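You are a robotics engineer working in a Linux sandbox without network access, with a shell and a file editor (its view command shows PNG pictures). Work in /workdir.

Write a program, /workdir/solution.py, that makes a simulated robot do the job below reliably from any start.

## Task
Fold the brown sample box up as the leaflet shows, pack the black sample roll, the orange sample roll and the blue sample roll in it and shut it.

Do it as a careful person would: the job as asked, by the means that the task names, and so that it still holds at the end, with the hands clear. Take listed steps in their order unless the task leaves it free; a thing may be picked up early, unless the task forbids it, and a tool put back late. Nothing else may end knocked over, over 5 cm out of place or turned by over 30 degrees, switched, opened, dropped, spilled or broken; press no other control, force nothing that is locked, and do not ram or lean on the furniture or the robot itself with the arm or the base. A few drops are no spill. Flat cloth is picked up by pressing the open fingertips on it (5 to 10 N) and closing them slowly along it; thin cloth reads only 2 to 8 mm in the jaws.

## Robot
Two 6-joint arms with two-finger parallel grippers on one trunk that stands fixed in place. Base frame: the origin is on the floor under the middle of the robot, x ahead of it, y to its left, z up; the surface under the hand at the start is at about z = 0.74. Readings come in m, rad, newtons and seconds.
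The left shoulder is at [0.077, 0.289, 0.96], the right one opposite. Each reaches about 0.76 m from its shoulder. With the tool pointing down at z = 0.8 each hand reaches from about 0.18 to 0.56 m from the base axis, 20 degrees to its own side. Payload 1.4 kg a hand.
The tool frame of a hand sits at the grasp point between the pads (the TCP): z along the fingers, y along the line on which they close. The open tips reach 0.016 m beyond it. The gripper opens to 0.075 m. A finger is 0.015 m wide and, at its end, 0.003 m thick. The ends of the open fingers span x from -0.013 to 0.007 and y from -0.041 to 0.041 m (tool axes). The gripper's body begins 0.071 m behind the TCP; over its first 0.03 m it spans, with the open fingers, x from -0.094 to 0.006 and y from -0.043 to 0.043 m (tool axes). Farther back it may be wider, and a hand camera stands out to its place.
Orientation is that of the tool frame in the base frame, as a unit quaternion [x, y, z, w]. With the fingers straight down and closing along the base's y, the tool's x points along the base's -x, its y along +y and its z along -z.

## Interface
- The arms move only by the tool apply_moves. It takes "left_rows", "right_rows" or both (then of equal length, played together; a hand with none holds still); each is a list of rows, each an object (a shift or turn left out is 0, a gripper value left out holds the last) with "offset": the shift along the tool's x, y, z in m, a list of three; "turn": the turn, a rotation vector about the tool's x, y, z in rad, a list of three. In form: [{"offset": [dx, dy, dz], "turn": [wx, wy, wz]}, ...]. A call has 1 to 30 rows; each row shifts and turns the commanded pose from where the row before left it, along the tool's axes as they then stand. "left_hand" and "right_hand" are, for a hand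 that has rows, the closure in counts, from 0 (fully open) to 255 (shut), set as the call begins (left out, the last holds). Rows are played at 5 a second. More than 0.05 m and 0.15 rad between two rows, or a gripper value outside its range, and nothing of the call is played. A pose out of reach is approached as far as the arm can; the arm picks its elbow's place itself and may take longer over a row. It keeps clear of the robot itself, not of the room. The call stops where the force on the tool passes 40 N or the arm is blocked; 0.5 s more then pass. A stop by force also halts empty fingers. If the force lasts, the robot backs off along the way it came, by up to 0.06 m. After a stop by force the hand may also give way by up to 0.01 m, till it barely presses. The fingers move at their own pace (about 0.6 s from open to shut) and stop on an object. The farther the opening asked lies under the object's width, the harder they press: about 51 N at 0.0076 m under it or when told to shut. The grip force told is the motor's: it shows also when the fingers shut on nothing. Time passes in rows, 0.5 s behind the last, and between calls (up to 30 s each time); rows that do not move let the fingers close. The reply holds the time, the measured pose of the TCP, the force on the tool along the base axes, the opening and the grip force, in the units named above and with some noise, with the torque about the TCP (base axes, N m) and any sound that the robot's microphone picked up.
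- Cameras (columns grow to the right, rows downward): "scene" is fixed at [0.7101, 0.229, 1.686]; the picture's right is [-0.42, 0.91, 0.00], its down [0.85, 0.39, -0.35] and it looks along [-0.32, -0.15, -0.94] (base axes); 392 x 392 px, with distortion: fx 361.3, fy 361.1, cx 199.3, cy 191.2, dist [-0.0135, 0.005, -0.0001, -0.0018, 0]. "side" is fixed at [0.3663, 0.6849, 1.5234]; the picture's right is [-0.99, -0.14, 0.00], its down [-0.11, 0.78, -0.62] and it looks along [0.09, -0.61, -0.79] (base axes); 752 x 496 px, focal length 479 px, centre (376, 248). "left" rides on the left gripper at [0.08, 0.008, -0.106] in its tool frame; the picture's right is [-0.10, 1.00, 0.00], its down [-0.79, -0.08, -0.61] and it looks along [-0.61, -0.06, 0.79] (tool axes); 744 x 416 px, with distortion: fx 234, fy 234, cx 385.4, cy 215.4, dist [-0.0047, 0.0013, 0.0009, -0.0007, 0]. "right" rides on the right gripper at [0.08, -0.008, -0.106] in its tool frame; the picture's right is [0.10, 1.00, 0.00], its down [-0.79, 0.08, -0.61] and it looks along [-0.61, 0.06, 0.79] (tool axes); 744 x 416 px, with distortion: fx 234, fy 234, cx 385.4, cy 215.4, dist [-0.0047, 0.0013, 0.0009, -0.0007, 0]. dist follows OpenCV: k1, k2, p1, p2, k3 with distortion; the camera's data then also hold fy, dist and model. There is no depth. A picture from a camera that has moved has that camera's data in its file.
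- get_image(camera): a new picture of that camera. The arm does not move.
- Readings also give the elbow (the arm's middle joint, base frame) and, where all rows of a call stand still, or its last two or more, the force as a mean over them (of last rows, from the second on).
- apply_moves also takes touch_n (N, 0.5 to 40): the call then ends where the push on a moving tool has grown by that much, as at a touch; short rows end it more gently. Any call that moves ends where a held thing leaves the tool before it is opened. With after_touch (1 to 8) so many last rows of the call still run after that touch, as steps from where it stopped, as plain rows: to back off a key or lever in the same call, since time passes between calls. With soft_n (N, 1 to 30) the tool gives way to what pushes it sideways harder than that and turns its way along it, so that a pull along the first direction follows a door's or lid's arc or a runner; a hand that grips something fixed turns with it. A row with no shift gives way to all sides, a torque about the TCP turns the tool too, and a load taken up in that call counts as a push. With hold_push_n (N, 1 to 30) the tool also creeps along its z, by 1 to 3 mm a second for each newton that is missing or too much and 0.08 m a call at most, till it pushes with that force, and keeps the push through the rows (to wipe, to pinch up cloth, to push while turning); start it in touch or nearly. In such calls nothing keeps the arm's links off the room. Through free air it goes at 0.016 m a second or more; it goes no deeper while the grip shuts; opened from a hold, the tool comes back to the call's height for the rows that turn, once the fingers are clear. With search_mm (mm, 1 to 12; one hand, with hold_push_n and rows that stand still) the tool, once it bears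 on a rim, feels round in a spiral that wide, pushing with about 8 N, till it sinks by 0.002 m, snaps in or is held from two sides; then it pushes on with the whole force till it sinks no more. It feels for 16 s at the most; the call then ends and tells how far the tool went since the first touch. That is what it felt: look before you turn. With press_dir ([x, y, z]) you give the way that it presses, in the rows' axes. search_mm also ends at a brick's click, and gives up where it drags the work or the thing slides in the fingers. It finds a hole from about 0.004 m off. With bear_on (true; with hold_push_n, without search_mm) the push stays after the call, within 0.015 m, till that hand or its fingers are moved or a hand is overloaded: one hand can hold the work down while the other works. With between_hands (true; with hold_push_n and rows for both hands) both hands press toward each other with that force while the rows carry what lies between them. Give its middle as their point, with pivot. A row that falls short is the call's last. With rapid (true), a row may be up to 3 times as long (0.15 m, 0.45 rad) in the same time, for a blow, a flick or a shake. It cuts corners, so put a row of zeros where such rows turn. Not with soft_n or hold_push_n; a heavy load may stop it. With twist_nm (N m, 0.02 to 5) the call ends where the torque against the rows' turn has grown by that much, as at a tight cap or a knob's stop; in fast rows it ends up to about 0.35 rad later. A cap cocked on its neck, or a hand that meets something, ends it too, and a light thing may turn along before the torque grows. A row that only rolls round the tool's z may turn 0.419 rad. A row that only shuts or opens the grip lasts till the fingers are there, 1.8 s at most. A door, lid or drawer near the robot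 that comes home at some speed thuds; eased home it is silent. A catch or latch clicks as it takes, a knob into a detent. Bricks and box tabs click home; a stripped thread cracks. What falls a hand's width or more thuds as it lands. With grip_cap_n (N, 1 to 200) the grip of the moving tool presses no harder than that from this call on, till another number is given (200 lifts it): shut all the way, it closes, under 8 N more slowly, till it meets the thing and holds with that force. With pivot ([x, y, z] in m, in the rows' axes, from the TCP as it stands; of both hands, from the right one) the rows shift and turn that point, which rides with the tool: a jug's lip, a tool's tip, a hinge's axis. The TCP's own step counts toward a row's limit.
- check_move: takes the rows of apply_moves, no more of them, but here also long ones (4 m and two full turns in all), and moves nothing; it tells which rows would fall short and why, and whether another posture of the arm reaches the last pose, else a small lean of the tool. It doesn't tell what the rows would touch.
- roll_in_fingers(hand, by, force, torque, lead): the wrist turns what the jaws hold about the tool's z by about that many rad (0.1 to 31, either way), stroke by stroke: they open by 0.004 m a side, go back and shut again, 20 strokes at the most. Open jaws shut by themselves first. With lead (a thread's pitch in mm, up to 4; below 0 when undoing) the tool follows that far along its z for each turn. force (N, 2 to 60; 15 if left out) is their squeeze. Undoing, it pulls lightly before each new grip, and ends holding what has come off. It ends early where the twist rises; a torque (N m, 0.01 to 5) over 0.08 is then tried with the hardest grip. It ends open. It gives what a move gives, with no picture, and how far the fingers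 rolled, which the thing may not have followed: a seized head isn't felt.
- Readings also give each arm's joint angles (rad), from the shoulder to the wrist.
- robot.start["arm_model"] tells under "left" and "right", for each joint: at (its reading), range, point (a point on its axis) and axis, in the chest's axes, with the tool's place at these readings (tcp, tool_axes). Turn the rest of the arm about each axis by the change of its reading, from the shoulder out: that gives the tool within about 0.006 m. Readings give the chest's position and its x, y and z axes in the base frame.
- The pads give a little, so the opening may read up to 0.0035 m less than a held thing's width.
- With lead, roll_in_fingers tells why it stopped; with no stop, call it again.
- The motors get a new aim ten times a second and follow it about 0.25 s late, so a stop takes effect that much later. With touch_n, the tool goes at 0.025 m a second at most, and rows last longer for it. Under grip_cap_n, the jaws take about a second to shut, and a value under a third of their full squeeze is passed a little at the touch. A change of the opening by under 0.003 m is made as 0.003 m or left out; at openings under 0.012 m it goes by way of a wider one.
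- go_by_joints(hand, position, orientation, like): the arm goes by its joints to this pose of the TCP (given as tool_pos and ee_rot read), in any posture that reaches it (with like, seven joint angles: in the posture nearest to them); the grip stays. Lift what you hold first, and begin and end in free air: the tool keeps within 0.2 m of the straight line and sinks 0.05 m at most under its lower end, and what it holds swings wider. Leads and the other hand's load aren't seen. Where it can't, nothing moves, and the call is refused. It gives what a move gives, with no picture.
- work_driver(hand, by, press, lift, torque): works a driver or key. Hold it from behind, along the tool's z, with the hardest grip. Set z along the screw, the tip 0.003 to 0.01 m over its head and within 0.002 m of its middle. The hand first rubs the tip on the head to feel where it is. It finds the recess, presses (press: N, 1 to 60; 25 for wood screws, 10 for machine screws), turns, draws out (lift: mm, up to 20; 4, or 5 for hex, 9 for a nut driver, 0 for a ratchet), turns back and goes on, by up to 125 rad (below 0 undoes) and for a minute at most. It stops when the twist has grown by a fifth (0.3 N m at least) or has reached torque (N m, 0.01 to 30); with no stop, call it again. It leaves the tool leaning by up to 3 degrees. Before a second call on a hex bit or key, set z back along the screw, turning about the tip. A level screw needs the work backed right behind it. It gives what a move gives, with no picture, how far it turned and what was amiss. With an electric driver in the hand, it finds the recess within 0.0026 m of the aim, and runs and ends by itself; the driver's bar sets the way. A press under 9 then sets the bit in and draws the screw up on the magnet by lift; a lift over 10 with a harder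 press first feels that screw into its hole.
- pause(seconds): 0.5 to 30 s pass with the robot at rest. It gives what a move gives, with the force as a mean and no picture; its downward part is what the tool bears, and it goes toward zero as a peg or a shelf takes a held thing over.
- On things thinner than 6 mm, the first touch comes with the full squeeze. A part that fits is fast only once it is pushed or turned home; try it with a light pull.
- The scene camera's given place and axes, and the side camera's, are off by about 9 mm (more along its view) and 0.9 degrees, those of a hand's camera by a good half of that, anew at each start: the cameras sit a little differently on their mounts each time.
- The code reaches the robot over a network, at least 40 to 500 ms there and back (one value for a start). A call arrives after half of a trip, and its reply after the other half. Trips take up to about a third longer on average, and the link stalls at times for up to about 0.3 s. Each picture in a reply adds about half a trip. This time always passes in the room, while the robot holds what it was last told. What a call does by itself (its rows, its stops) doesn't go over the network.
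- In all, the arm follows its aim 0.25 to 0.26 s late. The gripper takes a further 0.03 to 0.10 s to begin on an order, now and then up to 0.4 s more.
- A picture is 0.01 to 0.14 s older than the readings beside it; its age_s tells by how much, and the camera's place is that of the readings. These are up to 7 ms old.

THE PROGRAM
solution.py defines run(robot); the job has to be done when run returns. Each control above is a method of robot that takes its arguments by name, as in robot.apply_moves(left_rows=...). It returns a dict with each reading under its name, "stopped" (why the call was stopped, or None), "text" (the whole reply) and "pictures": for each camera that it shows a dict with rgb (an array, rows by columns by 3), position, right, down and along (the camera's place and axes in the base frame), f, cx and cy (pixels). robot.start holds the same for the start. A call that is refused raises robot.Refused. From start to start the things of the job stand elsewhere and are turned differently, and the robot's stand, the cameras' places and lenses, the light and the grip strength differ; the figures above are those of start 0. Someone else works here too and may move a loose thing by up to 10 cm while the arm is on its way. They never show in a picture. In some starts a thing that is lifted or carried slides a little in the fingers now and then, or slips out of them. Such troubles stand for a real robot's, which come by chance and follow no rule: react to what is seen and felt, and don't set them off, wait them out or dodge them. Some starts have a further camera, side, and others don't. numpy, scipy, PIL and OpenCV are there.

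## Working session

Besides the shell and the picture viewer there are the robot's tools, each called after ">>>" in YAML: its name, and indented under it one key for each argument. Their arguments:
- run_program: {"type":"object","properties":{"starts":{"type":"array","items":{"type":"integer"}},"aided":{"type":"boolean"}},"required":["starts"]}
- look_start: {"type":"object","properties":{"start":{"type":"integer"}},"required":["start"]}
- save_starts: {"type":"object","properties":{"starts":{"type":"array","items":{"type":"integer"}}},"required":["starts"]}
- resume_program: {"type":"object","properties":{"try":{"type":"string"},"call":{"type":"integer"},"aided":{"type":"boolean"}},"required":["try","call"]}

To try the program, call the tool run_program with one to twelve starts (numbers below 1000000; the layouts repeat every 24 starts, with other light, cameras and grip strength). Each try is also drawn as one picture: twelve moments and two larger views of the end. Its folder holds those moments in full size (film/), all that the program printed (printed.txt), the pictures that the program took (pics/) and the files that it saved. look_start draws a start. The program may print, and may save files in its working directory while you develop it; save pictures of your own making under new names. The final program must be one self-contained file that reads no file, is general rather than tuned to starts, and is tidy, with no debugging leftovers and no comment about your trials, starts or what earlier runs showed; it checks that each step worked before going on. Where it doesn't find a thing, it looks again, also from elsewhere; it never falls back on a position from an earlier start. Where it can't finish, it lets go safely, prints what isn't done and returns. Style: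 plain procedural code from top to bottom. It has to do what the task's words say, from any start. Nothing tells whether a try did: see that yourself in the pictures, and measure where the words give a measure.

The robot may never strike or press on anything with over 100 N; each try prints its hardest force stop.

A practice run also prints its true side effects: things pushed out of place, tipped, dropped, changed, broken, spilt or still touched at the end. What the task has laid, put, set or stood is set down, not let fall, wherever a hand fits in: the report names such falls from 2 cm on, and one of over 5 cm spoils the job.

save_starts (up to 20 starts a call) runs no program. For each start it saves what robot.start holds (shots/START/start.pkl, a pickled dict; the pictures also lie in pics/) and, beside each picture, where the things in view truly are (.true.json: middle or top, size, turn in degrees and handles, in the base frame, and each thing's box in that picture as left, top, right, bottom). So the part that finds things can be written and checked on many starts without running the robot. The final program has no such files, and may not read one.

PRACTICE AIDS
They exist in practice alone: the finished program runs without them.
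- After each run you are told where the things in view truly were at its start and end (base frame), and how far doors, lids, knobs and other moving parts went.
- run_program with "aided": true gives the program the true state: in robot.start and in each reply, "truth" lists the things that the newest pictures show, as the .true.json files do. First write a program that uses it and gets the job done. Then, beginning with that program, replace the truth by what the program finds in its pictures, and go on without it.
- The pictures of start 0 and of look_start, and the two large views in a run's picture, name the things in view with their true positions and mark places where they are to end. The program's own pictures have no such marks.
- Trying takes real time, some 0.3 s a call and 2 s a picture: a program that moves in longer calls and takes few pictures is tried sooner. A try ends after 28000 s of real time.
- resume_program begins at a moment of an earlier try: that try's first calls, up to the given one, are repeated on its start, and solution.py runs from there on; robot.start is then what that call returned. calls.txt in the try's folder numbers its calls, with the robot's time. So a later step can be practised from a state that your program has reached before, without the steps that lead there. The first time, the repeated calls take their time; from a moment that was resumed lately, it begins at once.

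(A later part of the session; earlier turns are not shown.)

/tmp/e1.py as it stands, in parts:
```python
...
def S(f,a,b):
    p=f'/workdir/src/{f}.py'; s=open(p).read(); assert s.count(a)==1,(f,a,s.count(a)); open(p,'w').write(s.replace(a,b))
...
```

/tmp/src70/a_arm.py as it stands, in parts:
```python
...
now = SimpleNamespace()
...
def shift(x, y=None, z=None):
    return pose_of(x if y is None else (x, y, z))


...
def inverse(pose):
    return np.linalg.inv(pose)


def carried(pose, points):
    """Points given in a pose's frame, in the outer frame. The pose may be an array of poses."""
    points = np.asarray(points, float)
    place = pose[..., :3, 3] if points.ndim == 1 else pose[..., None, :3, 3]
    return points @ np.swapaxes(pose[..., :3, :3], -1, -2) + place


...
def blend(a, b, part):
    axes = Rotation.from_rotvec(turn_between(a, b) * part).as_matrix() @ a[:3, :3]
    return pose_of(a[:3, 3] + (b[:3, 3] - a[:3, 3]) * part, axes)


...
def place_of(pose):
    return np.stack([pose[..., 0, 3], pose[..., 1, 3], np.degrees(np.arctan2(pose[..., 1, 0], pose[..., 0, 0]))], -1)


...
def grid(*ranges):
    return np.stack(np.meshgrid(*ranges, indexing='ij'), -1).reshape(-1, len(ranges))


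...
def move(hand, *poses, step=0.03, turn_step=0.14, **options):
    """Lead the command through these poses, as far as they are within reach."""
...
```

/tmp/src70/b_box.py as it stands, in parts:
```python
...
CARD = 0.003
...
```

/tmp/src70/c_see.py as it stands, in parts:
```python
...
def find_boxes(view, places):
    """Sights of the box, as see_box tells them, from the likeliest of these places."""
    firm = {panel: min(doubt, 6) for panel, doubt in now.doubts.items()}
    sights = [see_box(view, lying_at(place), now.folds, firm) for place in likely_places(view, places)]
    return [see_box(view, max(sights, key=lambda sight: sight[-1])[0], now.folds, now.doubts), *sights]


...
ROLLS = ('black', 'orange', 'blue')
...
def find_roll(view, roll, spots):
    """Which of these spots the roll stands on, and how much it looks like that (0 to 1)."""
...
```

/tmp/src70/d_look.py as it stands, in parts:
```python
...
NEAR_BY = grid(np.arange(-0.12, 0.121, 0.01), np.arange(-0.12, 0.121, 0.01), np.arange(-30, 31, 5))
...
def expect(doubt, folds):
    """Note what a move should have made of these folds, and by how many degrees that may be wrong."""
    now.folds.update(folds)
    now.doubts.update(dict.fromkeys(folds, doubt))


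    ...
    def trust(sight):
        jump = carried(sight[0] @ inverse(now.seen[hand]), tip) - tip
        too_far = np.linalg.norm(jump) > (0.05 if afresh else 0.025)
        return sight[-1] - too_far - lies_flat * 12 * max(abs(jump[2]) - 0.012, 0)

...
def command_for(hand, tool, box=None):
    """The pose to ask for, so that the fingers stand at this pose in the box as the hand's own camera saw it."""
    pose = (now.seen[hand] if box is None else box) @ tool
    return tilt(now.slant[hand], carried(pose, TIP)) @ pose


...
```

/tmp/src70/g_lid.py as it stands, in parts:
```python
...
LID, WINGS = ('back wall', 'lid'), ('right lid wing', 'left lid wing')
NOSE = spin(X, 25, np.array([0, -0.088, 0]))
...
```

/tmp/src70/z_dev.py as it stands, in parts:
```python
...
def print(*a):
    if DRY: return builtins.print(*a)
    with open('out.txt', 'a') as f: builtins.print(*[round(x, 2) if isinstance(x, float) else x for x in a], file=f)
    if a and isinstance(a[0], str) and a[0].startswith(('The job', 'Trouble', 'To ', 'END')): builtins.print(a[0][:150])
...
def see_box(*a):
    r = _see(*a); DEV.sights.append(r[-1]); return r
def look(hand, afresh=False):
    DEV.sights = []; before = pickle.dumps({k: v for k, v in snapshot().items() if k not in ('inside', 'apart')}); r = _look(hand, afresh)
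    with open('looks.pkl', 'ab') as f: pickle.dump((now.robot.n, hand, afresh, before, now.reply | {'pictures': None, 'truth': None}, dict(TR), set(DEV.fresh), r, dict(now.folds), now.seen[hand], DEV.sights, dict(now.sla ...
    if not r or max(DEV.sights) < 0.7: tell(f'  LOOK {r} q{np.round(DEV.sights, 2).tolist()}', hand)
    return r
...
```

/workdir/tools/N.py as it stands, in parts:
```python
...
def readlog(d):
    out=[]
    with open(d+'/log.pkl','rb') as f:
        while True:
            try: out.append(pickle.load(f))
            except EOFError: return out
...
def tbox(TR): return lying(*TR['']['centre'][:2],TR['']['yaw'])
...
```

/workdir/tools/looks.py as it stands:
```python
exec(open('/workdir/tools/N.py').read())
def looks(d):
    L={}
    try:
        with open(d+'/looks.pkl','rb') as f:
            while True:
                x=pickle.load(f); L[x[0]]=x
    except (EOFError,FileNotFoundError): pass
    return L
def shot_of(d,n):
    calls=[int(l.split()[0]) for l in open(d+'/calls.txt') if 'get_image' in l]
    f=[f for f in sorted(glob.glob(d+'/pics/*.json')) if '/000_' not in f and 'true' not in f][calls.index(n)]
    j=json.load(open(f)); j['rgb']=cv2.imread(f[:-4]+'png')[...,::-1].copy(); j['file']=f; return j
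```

View /workdir/v/a.png

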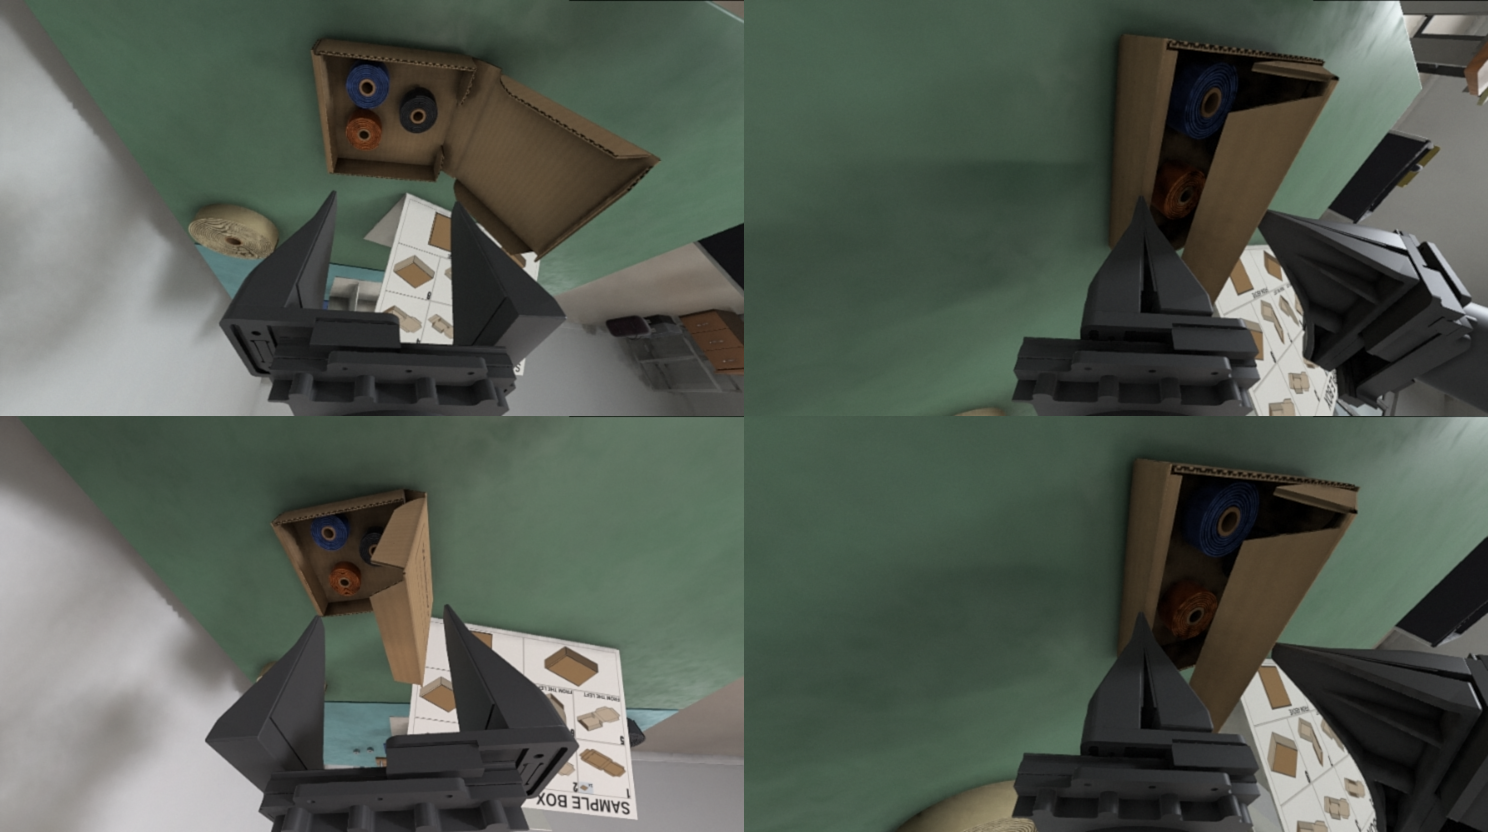

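```bash
cd /workdir; for s in 1 15 19 9 4 6 18 22 0 12 13 17; do echo -n "$s: "; grep -E "== (3|5|6|7|8) " runs/070_start$s/out.txt | sed -E 's/^[0-9]+ (t[0-9]+) == ([0-9]+) .* (a[0-9]) cpu[0-9]+: (LS[0-9/?]+) (RS[0-9/?]+).*/[\2 \1 \3 \4 \5]/' | tr '\n' ' '; echo; done; sed -n '/== 2 /,/== 5 /p' runs/070_start15/out.txt | cut -c1-170
```

```text
1: [3 t320 a0 LS89 RS82] [5 t565 a0 LS85 RS80] [6 t608 a0 LS85 RS79] [7 t753 a2 LS89 RS82] [8 t849 a0 LS90 RS88] 
15: [3 t360 a1 LS86 RS92] [5 t673 a2 LS86 RS89] [6 t719 a0 LS86 RS89] [7 t722 a0 LS86 RS89] [8 t790 a0 LS89 RS91/89] 
19: [3 t288 a0 LS87 RS88] [5 t514 a0 LS88 RS88] [6 t556 a0 LS88 RS86] [7 t559 a0 LS88 RS86] [8 t628 a0 LS90 RS89] 
9: [3 t300 a0 LS87 RS83/84] [5 t532 a0 LS87 RS81] [6 t575 a0 LS87 RS81] 
4: [3 t280 a0 LS88/90 RS87] [5 t517 a0 LS88 RS88] [6 t561 a0 LS88 RS86] [7 t569 a0 LS88 RS86] [8 t647 a0 LS90 RS90] 
6: [3 t259 a0 LS88/89 RS86] [5 t476 a0 LS86 RS86] [6 t523 a0 LS87 RS86] [7 t568 a1 LS87 RS86] [8 t635 a0 LS88 RS88] 
18: [3 t269 a0 LS88 RS87] [5 t505 a0 LS86 RS90] [6 t555 a0 LS83 RS89] [7 t598 a0 LS88 RS89] [8 t674 a0 LS90 RS90] 
22: [3 t309 a0 LS87 RS86] [5 t529 a0 LS88 RS88] [6 t575 a0 LS88 RS87] [7 t578 a0 LS88 RS87] [8 t646 a0 LS90 RS89] 
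0: [3 t304 a0 LS89 RS86] [5 t536 a0 LS88 RS86] [6 t584 a0 LS86 RS86/84] [7 t731 a2 LS89 RS86] [8 t804 a0 LS89 RS88] 
12: [3 t308 a0 LS89/91 RS87] [5 t537 a0 LS87 RS88] [6 t584 a0 LS87 RS87] [7 t587 a0 LS87 RS87] [8 t662 a0 LS90 RS89] 
13: [3 t340 a0 LS87 RS87] [5 t603 a0 LS86 RS87] [6 t658 a0 LS86 RS87] [7 t661 a0 LS86 RS87] [8 t746 a0 LS90 RS90] 
17: [3 t316 a0 LS88 RS87] [5 t559 a0 LS85 RS88] [6 t607 a0 LS85 RS86] [7 t646 a0 LS90 RS86] [8 t728 a0 LS90 RS89] 
76 t87 == 2 move the rolls out of the way a0 cpu9:  box[402,117,-34] e[-7,-9,0]
86 t102  push_blank  box[372,126,-16] e[-9,15,-3] tip[107,244,72] w0.0 F[4,3,-2]
97 t118   LOOK False q[0.42, 0.93, 0.93, 0.59, 0.93]  box[368,107,-14] e[-27,-13,11] tip[-37,322,73] w0.0 F[1,0,-2]
Trouble when trying to fold the side walls up: the box is not where it should be
101 t124  let_all_go  box[368,107,-14] e[-27,-13,11]
104 t126  survey  box[368,107,-14] e[-8,-9,0]
115 t144  push_blank  box[358,115,-2] e[-18,5,-4] tip[68,310,67] w0.0 F[-1,0,-1]
124 t159  push_blank  box[388,107,9] e[10,-28,-4] tip[-75,-156,72] w0.0 F[5,-8,-1]
133 t173  push_blank  box[372,102,20] e[-18,8,-4] tip[106,262,71] w0.0 F[0,0,-2]
   | 141 ap  left hand out of reach, approached as far as the arm can: row 4 (row 4: the arm would meet the robot's body; short by 0.005 m and 0.0 rad)
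145 t189  push_blank  box[381,60,22] e[-22,0,-3] tip[6,323,70] w0.0 F[0,0,-3]
157 t214  hold_down  box[381,60,22] e[0,4,3] tip[-105,-37,4] w0.0 F[-7,-1,27]
159 t219  see_lift 0.3  box[381,60,22] e[0,4,3] tip[125,20,79] w34.0 F[3,-2,0]
166 t228  nudge_blank LS4/1 box[381,60,22] tilt4 e[0,-7,-3] tip[129,21,40] w34.0 F[-5,3,0]
168 t230  see_lift 2.7  box[381,60,22] tilt4 e[0,-7,-3] tip[124,14,80] w34.0 F[-3,2,1]
179 t243  heave_edge LS59/1 RS11/0 BW14/-1 box[345,39,17] tilt63 e[36,14,2] tip[0,4,175] w2.1 F[4,-3,2]
186 t269  heave_blank LS29 RS80 BW-1 box[376,54,21] e[2,-8,-3] tip[85,27,23] w2.1 F[2,-1,0]
187 t271  carry_for RS88/79 box[385,58,18] e[5,-3,-3] tip[79,21,28] w2.1 F[-1,-1,1]
192 t298  overbend RS90/79 RFE-27/0 RBE-27/1 box[395,61,18] e[-5,-6,-3] tip[88,21,27] w2.1 F[-4,2,1]
193 t301  carry_for RFE-27/-18 RBE-27/-18 box[476,86,18] e[2,-6,-3] tip[83,24,26] w2.1 F[-3,1,0]
196 t303  let_go  box[476,86,18] e[3,-6,-3] tip[83,50,60] w25.0 F[2,-2,-2]
205 t316  take LS LS42/29 box[484,91,18] e[-12,-32,-3] tip[-91,-38,23] w2.1 F[-1,1,4]
208 t320  carry_for LS85/87 box[341,78,54] tilt4 e[-1,-23,-4] tip[-76,-46,28] w2.1 F[1,4,1]
213 t347  overbend LFE-7/1 LBE-7/-0 box[337,75,55] tilt4 e[3,-20,-5] tip[-80,-47,28] w2.1 F[0,-4,0]
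214 t351  carry_for LS89 LFE-7/-18 LBE-7/-18 box[371,110,0] tilt3 e[7,-30,-5] tip[-81,-42,26] w2.1 F[0,-1,-1]
217 t354  let_go LBE-7/-18 box[371,110,0] e[4,-27,-5] tip[-79,-44,79] w25.2 F[0,0,-1]
220 t360  overlook LBE-7/-18 box[371,110,0] e[4,-11,-5] tip[2,-17,125] w75.0 F[-4,1,0]
220 t360 == 3 fold the side walls up a1 cpu24: LS86 RS92 LFE-7 RFE-27 LBE-7/-18 RBE-27 box[371,110,0] e[4,-11,-5]
227 t374  hold_down  box[371,110,0] e[-7,-1,3] tip[-3,-115,2] w0.0 F[0,-2,21]
237 t386  take LBE LBE11/-6 box[366,112,2] e[-11,-7,-7] tip[-84,112,18] w2.1 F[0,2,1]
243 t410  overbend LBE91/153 box[366,113,2] e[-5,-19,-6] tip[-51,92,17] w2.1 F[-3,2,0]
246 t412  let_go  box[366,113,2] e[-7,-7,-6] tip[-44,75,67] w25.0 F[0,0,-2]
254 t423  take RBE RBE-11/-26 box[369,114,1] e[-8,0,-4] tip[92,112,18] w2.1 F[-1,1,1]
260 t449  overbend RBE88/149 box[368,114,1] e[-2,-1,-4] tip[51,83,19] w2.1 F[-3,-2,0]
263 t451  let_go  box[368,114,1] e[-1,-5,-3] tip[33,88,56] w25.2 F[5,-2,-2]
   poor way choose right 4 -0.07
269 t461  overlook  box[368,114,1] e[6,-3,3] tip[-30,36,125] w75.0 F[-4,-4,-1]
269 t461 == 4 fold the back ears in a0 cpu29: LS86 RS92 LFE-7/-5 RFE-27 LBE90/91 RBE88/91 box[368,114,1] e[6,-3,3]
280 t480  take RS  box[369,115,1] e[2,-9,-5] tip[81,30,18] w2.1 F[-1,1,0]
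281 t482  carry_for  box[381,17,24] e[-3,-12,-4] tip[83,29,23] w2.1 F[-1,1,0]
284 t484  let_go  box[381,17,24] e[-1,-12,-5] tip[80,31,64] w30.0 F[0,0,-1]
290 t493  hold_down  box[381,17,24] e[-5,-10,-3] tip[-8,120,2] w0.0 F[0,3,21]
299 t503  take LFE LFE11/-6 box[377,14,23] e[-9,5,5] tip[-83,-112,18] w2.1 F[0,-1,1]
305 t527  overbend LFE87/144 box[377,14,23] e[-4,2,3] tip[-56,-87,23] w2.1 F[0,0,1]
308 t530  let_go  box[377,14,23] e[-5,-3,2] tip[-45,-82,59] w25.0 F[-1,-1,-1]
Trouble when trying to fold the front ears in: the right hand did not get where it was sent
315 t541  let_all_go  box[376,15,23] e[-4,-4,2]
318 t548  survey LFE86/79 box[376,15,23] e[-8,-9,-1]
321 t555  overlook  box[376,15,23] e[1,-17,-5] tip[-20,-50,121] w75.0 F[0,1,0]
323 t560  overlook  box[376,15,23] e[3,-18,-4] tip[-6,-29,115] w75.0 F[0,-1,0]
329 t571  hold_down  box[376,15,23] e[-2,-17,-3] tip[-18,123,-3] w0.0 F[-5,5,28]
Trouble when trying to fold the front ears in: the right hand did not get where it was sent
336 t584  let_all_go  box[376,15,23] e[-2,-17,-3]
339 t596  survey LFE86/80 box[376,15,23] e[-7,-10,-1]
342 t604  overlook  box[376,15,23] e[2,-18,-4] tip[-24,-49,122] w74.5 F[-1,1,1]
344 t608  overlook  box[376,15,23] e[2,-20,-4] tip[-13,-35,115] w74.5 F[-1,2,0]
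350 t619  hold_down  box[376,15,23] e[-2,-19,-3] tip[-17,125,-2] w0.0 F[-2,2,24]
357 t631  take RFE RS88 RFE-10/-25 box[377,15,23] e[-5,-3,3] tip[91,-110,15] w2.1 F[2,-1,1]
363 t655  overbend RFE88/147 box[377,15,23] e[-3,-7,3] tip[58,-84,17] w2.1 F[8,1,-2]
366 t657  let_go  box[377,15,23] e[-1,-6,3] tip[34,-86,65] w25.2 F[6,2,-1]
373 t673  overlook  box[377,15,23] e[-3,-15,-5] tip[10,-42,126] w75.0 F[1,-1,2]
373 t673 == 5 fold the front ears in a2 cpu45: LS86 RS89 LFE86/83 RFE88/86 LBE89 RBE88 box[377,15,23] e[-3,-15,-5]
```

```bash
cd /workdir; sed -n '/== 9 /,/== 10 /p' runs/070_start22/out.txt | cut -c1-150;  sed -n '/== 9 /,/== 10 /p' runs/070_start13/out.txt | cut -c1-150; sed -n '/== 6 /,$p' runs/070_start9/out.txt | cut -c1-150
```

```text
399 t721 == 9 raise the back wall a0 cpu37: LS90 RS89 LFE90 RFE90 LBE90 RBE89 FW90 WT81/79 IW100 BW41/39 box[414,76,8] e[5,-6,1]
402 t728  carry_for  box[415,40,27] e[0,15,3] tip[-1,-84,18] w8.6 F[-2,0,0]
412 t742  take RW RW11/1 box[415,39,27] e[3,-2,1] tip[93,215,112] w2.2 F[-1,0,0]
417 t781  overbend BW56/39 RW90/1 box[415,38,26] e[3,-1,2] tip[81,166,154] w2.2 F[-2,2,-1]
420 t783  let_go BW40/47 LID-0/-9 box[415,38,26] e[5,-2,1] tip[75,184,191] w25.2 F[5,-3,1]
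423 t790  overlook BW40/47 LID-0/-8 LW0/-9 box[415,38,26] e[4,0,1] tip[-4,86,186] w74.9 F[-1,2,0]
426 t798  carry_for BW40/46 LW0/-9 box[420,32,-23] e[-5,23,3] tip[1,-85,16] w8.6 F[1,1,4]
436 t811  take LW BW39/46 LW8/-3 box[420,32,-23] e[8,1,1] tip[-94,212,115] w2.2 F[1,2,-1]
441 t819  overbend BW50/46 LW61/-3 box[422,31,-25] e[6,2,3] tip[-80,191,141] w2.2 F[2,0,-1]
444 t821  let_go BW42/40 LW56/60 box[422,31,-25] e[7,3,2] tip[-102,191,180] w24.8 F[0,-1,0]
447 t827  overlook  box[421,31,-25] e[3,-1,2] tip[-41,94,195] w74.9 F[-2,0,-1]
450 t834  carry_for  box[441,17,7] e[-1,13,3] tip[0,-83,19] w8.6 F[0,0,2]
460 t847  take LW LW68/58 box[440,16,7] e[5,4,1] tip[-83,207,120] w2.2 F[0,0,0]
465 t885  overbend BW50/41 LW90/58 box[444,15,7] e[1,5,1] tip[-77,184,142] w2.2 F[0,0,-2]
468 t888  let_go BW42/40 LW83 box[444,15,7] e[3,3,1] tip[-79,203,181] w24.8 F[-3,1,-2]
471 t895  overlook  box[444,14,7] e[5,0,1] tip[-42,93,189] w74.9 F[-1,2,1]
473 t897  overlook  box[444,14,7] e[5,0,1] tip[-40,90,189] w74.9 F[-1,1,1]
475 t901  overlook  box[444,14,7] e[3,1,1] tip[-19,119,188] w74.9 F[5,-4,2]
To fold the lid's wings in did not work at once.
485 t913  take LW LW94/84 box[443,14,7] e[2,2,0] tip[-76,203,126] w2.2 F[0,0,0]
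490 t950  overbend LW91/84 box[444,13,7] e[1,3,0] tip[-76,205,126] w2.2 F[3,0,0]
493 t952  let_go  box[444,13,7] e[4,3,1] tip[-79,234,158] w25.2 F[0,-1,-2]
496 t961  overlook BW38 box[444,13,7] e[6,1,2] tip[-32,75,183] w74.9 F[3,-2,2]
498 t963  overlook  box[444,13,7] e[5,0,2] tip[-32,75,179] w74.9 F[0,1,-1]
498 t963 == 10 fold the lid's wings in a1 cpu61: LS89 RS89/90 LFE90 RFE90 LBE90 RBE89 FW90 WT81/79 IW99 BW38 LW88 RW87?/92 box[444,13,7] e[5,0,2]
390 t834 == 9 raise the back wall a0 cpu35: LS90 RS90 LFE90 RFE90 LBE90 RBE90? FW90 WT80 IW101 BW41/38 LID8 box[387,61,8] e[1,-6,-2]
393 t842  carry_for BW36/39 box[376,57,23] e[2,-2,2] tip[0,-84,19] w8.7 F[-1,0,1]
404 t858  take RW BW40 RW10/1 box[375,57,23] e[-3,-4,-1] tip[94,205,122] w2.1 F[2,0,2]
409 t899  overbend BW55/40 RW90/1 box[373,56,24] e[-1,-3,-2] tip[76,156,157] w2.1 F[2,-1,0]
412 t902  let_go BW39/41 box[373,56,24] e[-4,-3,-2] tip[79,161,200] w25.2 F[0,-1,-2]
415 t910  overlook  box[373,56,24] e[-3,-1,-2] tip[-7,86,203] w75.0 F[-1,1,0]
418 t920  carry_for  box[412,57,-21] e[3,-2,1] tip[-2,-84,19] w8.7 F[-1,-2,1]
429 t936  take LW LW12/2 box[412,57,-22] e[-2,-1,-1] tip[-93,205,122] w2.1 F[0,-1,1]
434 t946  overbend BW45/39 LW60/2 box[411,57,-21] e[-1,-1,-2] tip[-89,175,146] w2.1 F[2,-1,2]
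437 t948  let_go BW43/38 LID8/13 LW56/60 box[411,57,-21] e[-8,1,-2] tip[-94,176,189] w24.9 F[0,-2,-3]
440 t955  overlook BW43/37 box[411,57,-21] e[-1,-1,-3] tip[-54,81,213] w74.4 F[-2,0,-1]
443 t964  carry_for BW38 box[411,57,9] e[4,-2,1] tip[-2,-84,19] w8.7 F[-3,0,0]
453 t980  take LW FL-2/6 LW67/58 box[409,57,9] e[-5,-9,-3] tip[-83,195,131] w2.1 F[1,0,0]
458 t1020  overbend BW52/39 FL-2/6 LW88/58 box[414,56,10] e[-10,-8,-4] tip[-77,166,151] w2.1 F[6,-1,0]
461 t1023  let_go BW41/40 LW81 box[414,56,10] e[-3,-6,-2] tip[-79,177,193] w24.9 F[-1,0,-2]
464 t1031  overlook  box[414,56,10] e[0,-2,-2] tip[-49,81,205] w74.7 F[0,0,0]
466 t1034  overlook  box[414,56,10] e[1,0,-2] tip[-46,82,205] w74.7 F[0,1,-1]
468 t1039  overlook  box[414,56,10] e[-1,-3,-2] tip[-20,123,204] w74.7 F[0,-1,0]
To fold the lid's wings in did not work at once.
477 t1054  take LW LW91/82 box[413,56,10] e[-4,-5,-2] tip[-77,189,137] w2.1 F[0,0,0]
482 t1092  overbend LW91/82 box[414,56,10] e[-5,-5,-2] tip[-77,192,134] w2.1 F[-1,2,0]
485 t1095  let_go  box[414,56,10] e[-4,-5,-1] tip[-78,217,171] w24.9 F[1,-1,-2]
488 t1105  overlook  box[414,56,10] e[-2,2,-2] tip[-40,58,200] w75.0 F[2,-2,1]
490 t1108  overlook  box[414,56,10] e[0,3,-1] tip[-39,64,200] w75.0 F[-1,1,-1]
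490 t1108 == 10 fold the lid's wings in a1 cpu58: LS90 RS90 LFE90 RFE90 LBE90 RBE90 FW90 WT80/78 IW100 BW41 LID5/3 LW88 RW87?/91 box[414,56,10] e[0,3,
301 t575 == 6 raise the front wall a0 cpu30: LS87 RS81 LFE85 RFE85 LBE90 RBE89 FW29/33 box[376,2,6] e[0,4,0]
310 t592  take RS RS92/81 box[374,2,6] e[2,14,-5] tip[79,30,18] w2.1 F[-1,1,0]
315 t605  let_go RS83 box[374,2,6] e[0,15,-5] tip[80,30,60] w30.1 F[-1,0,-1]
318 t615  overlook  box[374,2,6] e[0,3,0] tip[2,13,125] w74.8 F[-1,-1,0]
320 t618  overlook  box[374,2,6] e[0,3,0] tip[-2,1,121] w74.8 F[2,1,0]
To set the side walls upright did not work at once.
330 t632  take RS RS92/83 box[372,1,6] e[1,5,0] tip[80,-30,18] w2.2 F[0,0,1]
335 t646  let_go RS83 box[371,1,6] e[-2,4,1] tip[77,-31,60] w30.1 F[-2,-2,-2]
338 t652  overlook  box[371,1,6] e[0,2,0] tip[-1,3,122] w75.0 F[6,4,0]
340 t655  overlook  box[371,1,6] e[-1,3,0] tip[-1,-1,121] w75.0 F[1,0,0]
To set the side walls upright did not work at once.
350 t669  take RS RS92/82 RFE89/85 box[370,-1,8] e[-2,8,-1] tip[81,30,20] w2.4 F[2,-1,3]
355 t683  let_go RS83/85 box[365,-2,7] e[1,4,-1] tip[76,22,56] w30.3 F[0,0,-2]
358 t688  overlook  box[365,-2,7] e[-2,5,0] tip[3,0,127] w75.0 F[-1,-2,0]
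360 t691  overlook  box[365,-2,7] e[-2,7,-1] tip[-21,-23,123] w75.0 F[2,1,0]
To set the side walls upright did not work at once.
The job is not done: I could not set the side walls upright, nor any step after that.
END step 7 t696 LS86? RS83?/81 LFE85 RFE86? LBE90 RBE89 FW27/30 BW-0/3 LID0/-3
```

```bash
cd /workdir; cat > /tmp/t2.py <<'E'
exec(open('/workdir/tools/looks.py').read())
import re
for s in (4,6,18,22,0,12,13,17,19):
    d=f'/workdir/runs/070_start{s}'; T=open(d+'/out.txt').read(); n15=int(re.search(r'(\d+) t\d+ == 15',T).group(1)); L=looks(d); x=L[max(k for k in L if k<=n15)]; TR=x[5]
    now.slant={}; vars(now).update(pickle.loads(x[3])); now.reply=x[4]; j=shot_of(d,x[0]); now.robot=SimpleNamespace(get_image=lambda camera:{'pictures':{camera:j}}); look('right',True)
    g=grid(np.arange(-0.056, 0.057, 0.003), np.arange(-0.056, 0.063, 0.003), [CARD]); out=[]
    for r in ROLLS:
        p,q=find_roll(now.view,r,carried(now.seen['right'],g)); out.append((np.round(carried(inverse(tbox(TR)),TR[r+' sample roll']['centre'])[:2]*1000).astype(int).tolist(),np.round(carried(inverse(now.seen['right']),p)[:2]*1000).astype(int).tolist(),round(float(q),2)))
    print(s,out)
E
python3 /tmp/t2.py; python3 tools/lg2.py 70:15 308 312 RS right; grep -n "^ *3\(09\|10\|11\|12\) " runs/070_start15/calls.txt | cut -c1-250; python3 - <<'E'
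exec(open('/workdir/tools/N.py').read())
for n,name,r,c,TR in readlog('/workdir/runs/070_start15'):
    if 308<=n<=312 or 329<=n<=333: print(n,name,r.get('right_tool_pos'),np.round(c['right'][:3,3],3),r.get('right_joint angles'),r.get('left_tool_pos'))
E
```

```text
4 [([-22, 33], [-23, 34], 1.0), ([20, -34], [16, -38], 1.0), ([-46, -33], [-44, -32], 1.0)]
6 [([-12, 36], [-11, 37], 1.0), ([21, -33], [13, -32], 1.0), ([-43, -28], [-44, -26], 0.97)]
18 [([-7, 34], [-8, 34], 1.0), ([21, -33], [16, -35], 1.0), ([-44, -31], [-44, -32], 1.0)]
22 [([-12, 35], [-14, 37], 1.0), ([21, -32], [13, -32], 1.0), ([-47, -29], [-47, -29], 1.0)]
0 [([-18, 31], [-20, 31], 1.0), ([18, -35], [10, -35], 1.0), ([-39, -30], [-38, -29], 1.0)]
12 [([-10, 35], [-11, 34], 1.0), ([19, -35], [13, -38], 1.0), ([-43, -30], [-41, -32], 0.99)]
13 [([-10, 33], [-11, 34], 1.0), ([22, -35], [16, -38], 1.0), ([-45, -32], [-44, -29], 0.99)]
17 [([-14, 33], [-14, 34], 1.0), ([20, -35], [13, -35], 1.0), ([-42, -32], [-41, -32], 1.0)]
19 [([-18, 34], [-20, 34], 1.0), ([17, -34], [10, -38], 1.0), ([-47, -32], [-47, -32], 1.0)]
308 look right True q0.93 RS89
309  R[-45,-83,59] c[2,1,5] F[-1,0,0] [-4,-9,0] w30 B [377,14,23] RS89 
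310  R[-16,-170,209] c[1,1,-2] F[-9,0,-3] [60,3,0] w30 B [377,14,23] RS89 
311  R[-17,-170,207] c[0,1,2] F[-4,0,-2] [60,2,0] w30 B [377,14,23] RS89 
312  R[-17,-170,208] c[0,-1,0] F[8,-1,2] [60,2,0] w30 B [377,14,23] RS89 
309:309 531.1 s apply_moves
310:310 534.5 s apply_moves
311:311 535.3 s go_by_joints
312:312 536.1 s apply_moves
308 get_image None [ 0.371 -0.081  0.822] None None
309 apply_moves [0.3698, -0.0824, 0.817] [ 0.371 -0.081  0.822] [0.569, 0.895, 0.0, 1.241, 1.192, 1.518, 0.182] [0.3219, 0.1189, 0.7561]
310 apply_moves [0.4311, -0.1504, 0.9676] [ 0.431 -0.149  0.966] [0.452, 0.637, 0.0, 1.025, 1.501, 1.508, -1.04] [0.322, 0.119, 0.7561]
311 go_by_joints [0.4312, -0.151, 0.9659] [ 0.431 -0.15   0.968] [0.45, 0.637, 0.0, 1.035, 1.492, 1.51, -1.042] [0.3218, 0.1189, 0.756]
312 apply_moves [0.4307, -0.1505, 0.9661] [ 0.431 -0.151  0.966] [0.454, 0.635, 0.0, 1.035, 1.492, 1.51, -1.04] [0.3218, 0.1189, 0.756]
329 apply_moves [0.2804, -0.3807, 0.9523] [ 0.28 -0.38  0.95] [-0.297, 0.026, 0.0, 1.909, 1.208, 1.571, -0.302] [0.3113, 0.1134, 0.7641]
330 apply_moves [0.5141, -0.1609, 0.854] [ 0.514 -0.159  0.852] [0.262, 1.087, 0.0, 0.667, 1.506, 1.213, -1.525] [0.3114, 0.1134, 0.7641]
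331 go_by_joints [0.5152, -0.1615, 0.8549] [ 0.514 -0.161  0.854] [0.26, 1.091, 0.0, 0.656, 1.511, 1.215, -1.527] [0.3114, 0.1134, 0.7641]
332 apply_moves [0.5154, -0.1626, 0.8552] [ 0.515 -0.162  0.855] [0.257, 1.089, 0.0, 0.658, 1.51, 1.215, -1.525] [0.3114, 0.1134, 0.7641]
333 apply_moves [0.5146, -0.162, 0.8548] [ 0.515 -0.162  0.855] [0.26, 1.087, 0.0, 0.663, 1.508, 1.215, -1.527] [0.3114, 0.1134, 0.7641]
```

```bash
cd /workdir; cat /tmp/e1.py; cat > /tmp/e71.py <<'E'
exec(open('/tmp/e1.py').read())
S(D,"""    if afresh and trust(sights[0]) < 0.7:
        sights += find_boxes(now.view, place_of(now.box) + NEAR_BY / 2)
""","""    if afresh and trust(sights[0]) < 0.7 and lies_flat:
        sights += find_boxes(now.view, place_of(now.box) + NEAR_BY / 2)
    elif afresh and trust(sights[0]) < 0.7:
        sights += [see_box(now.view, now.seen[hand] @ shift(0, v, z), now.folds, now.doubts)
                   for v in (0, -0.02) for z in (-0.036, -0.024, -0.012, 0.012, 0.024)]
""")
S(D,"too_far = np.linalg.norm(jump) > (0.05 if afresh else 0.025)","too_far = np.linalg.norm(jump) > (0.06 if afresh else 0.025)")
S(F,"""    move('right', *[command_for('right', shift(0.003 * Z) @ blend(now.hold, NOSE @ now.hold, part)) for part in (0, 1)])
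    flat, now.box = now.box, now.box @ NOSE
    expect(5, {panel: now.folds[panel] for panel in LID})
""","""    move('right', *[command_for('right', shift(0.003 * Z) @ blend(now.hold, NOSE @ now.hold, part)) for part in (0, 1.08)])
    flat, now.box = now.box, now.box @ shift(-0.006 * Y) @ NOSE
""") if "NOSE @ now.hold, part" in open('/workdir/src/f_front.py').read() else None
E
grep -n "NOSE @ now.hold, part" src/*.py; cp -r src /tmp/src70b
```

```text
exec(open('/workdir/tools/ed.py').read())
A,C,D,Ef,F,G,H,I,Zd=['a_arm','c_see','d_look','e_fold','f_front','g_lid','h_rolls','i_run','z_dev']
def S(f,a,b):
    p=f'/workdir/src/{f}.py'; s=open(p).read(); assert s.count(a)==1,(f,a,s.count(a)); open(p,'w').write(s.replace(a,b))
def B(f,a,b,new):
    p=f'/workdir/src/{f}.py'; s=open(p).read(); assert s.count(a)==1,(f,a,s.count(a)); i=s.index(a); j=s.index(b,i+1) if b else len(s); open(p,'w').write(s[:i]+new+s[j:])
src/g_lid.py:69:    move('right', *[command_for('right', shift(0.003 * Z) @ blend(now.hold, NOSE @ now.hold, part)) for part in (0, 1)])
```

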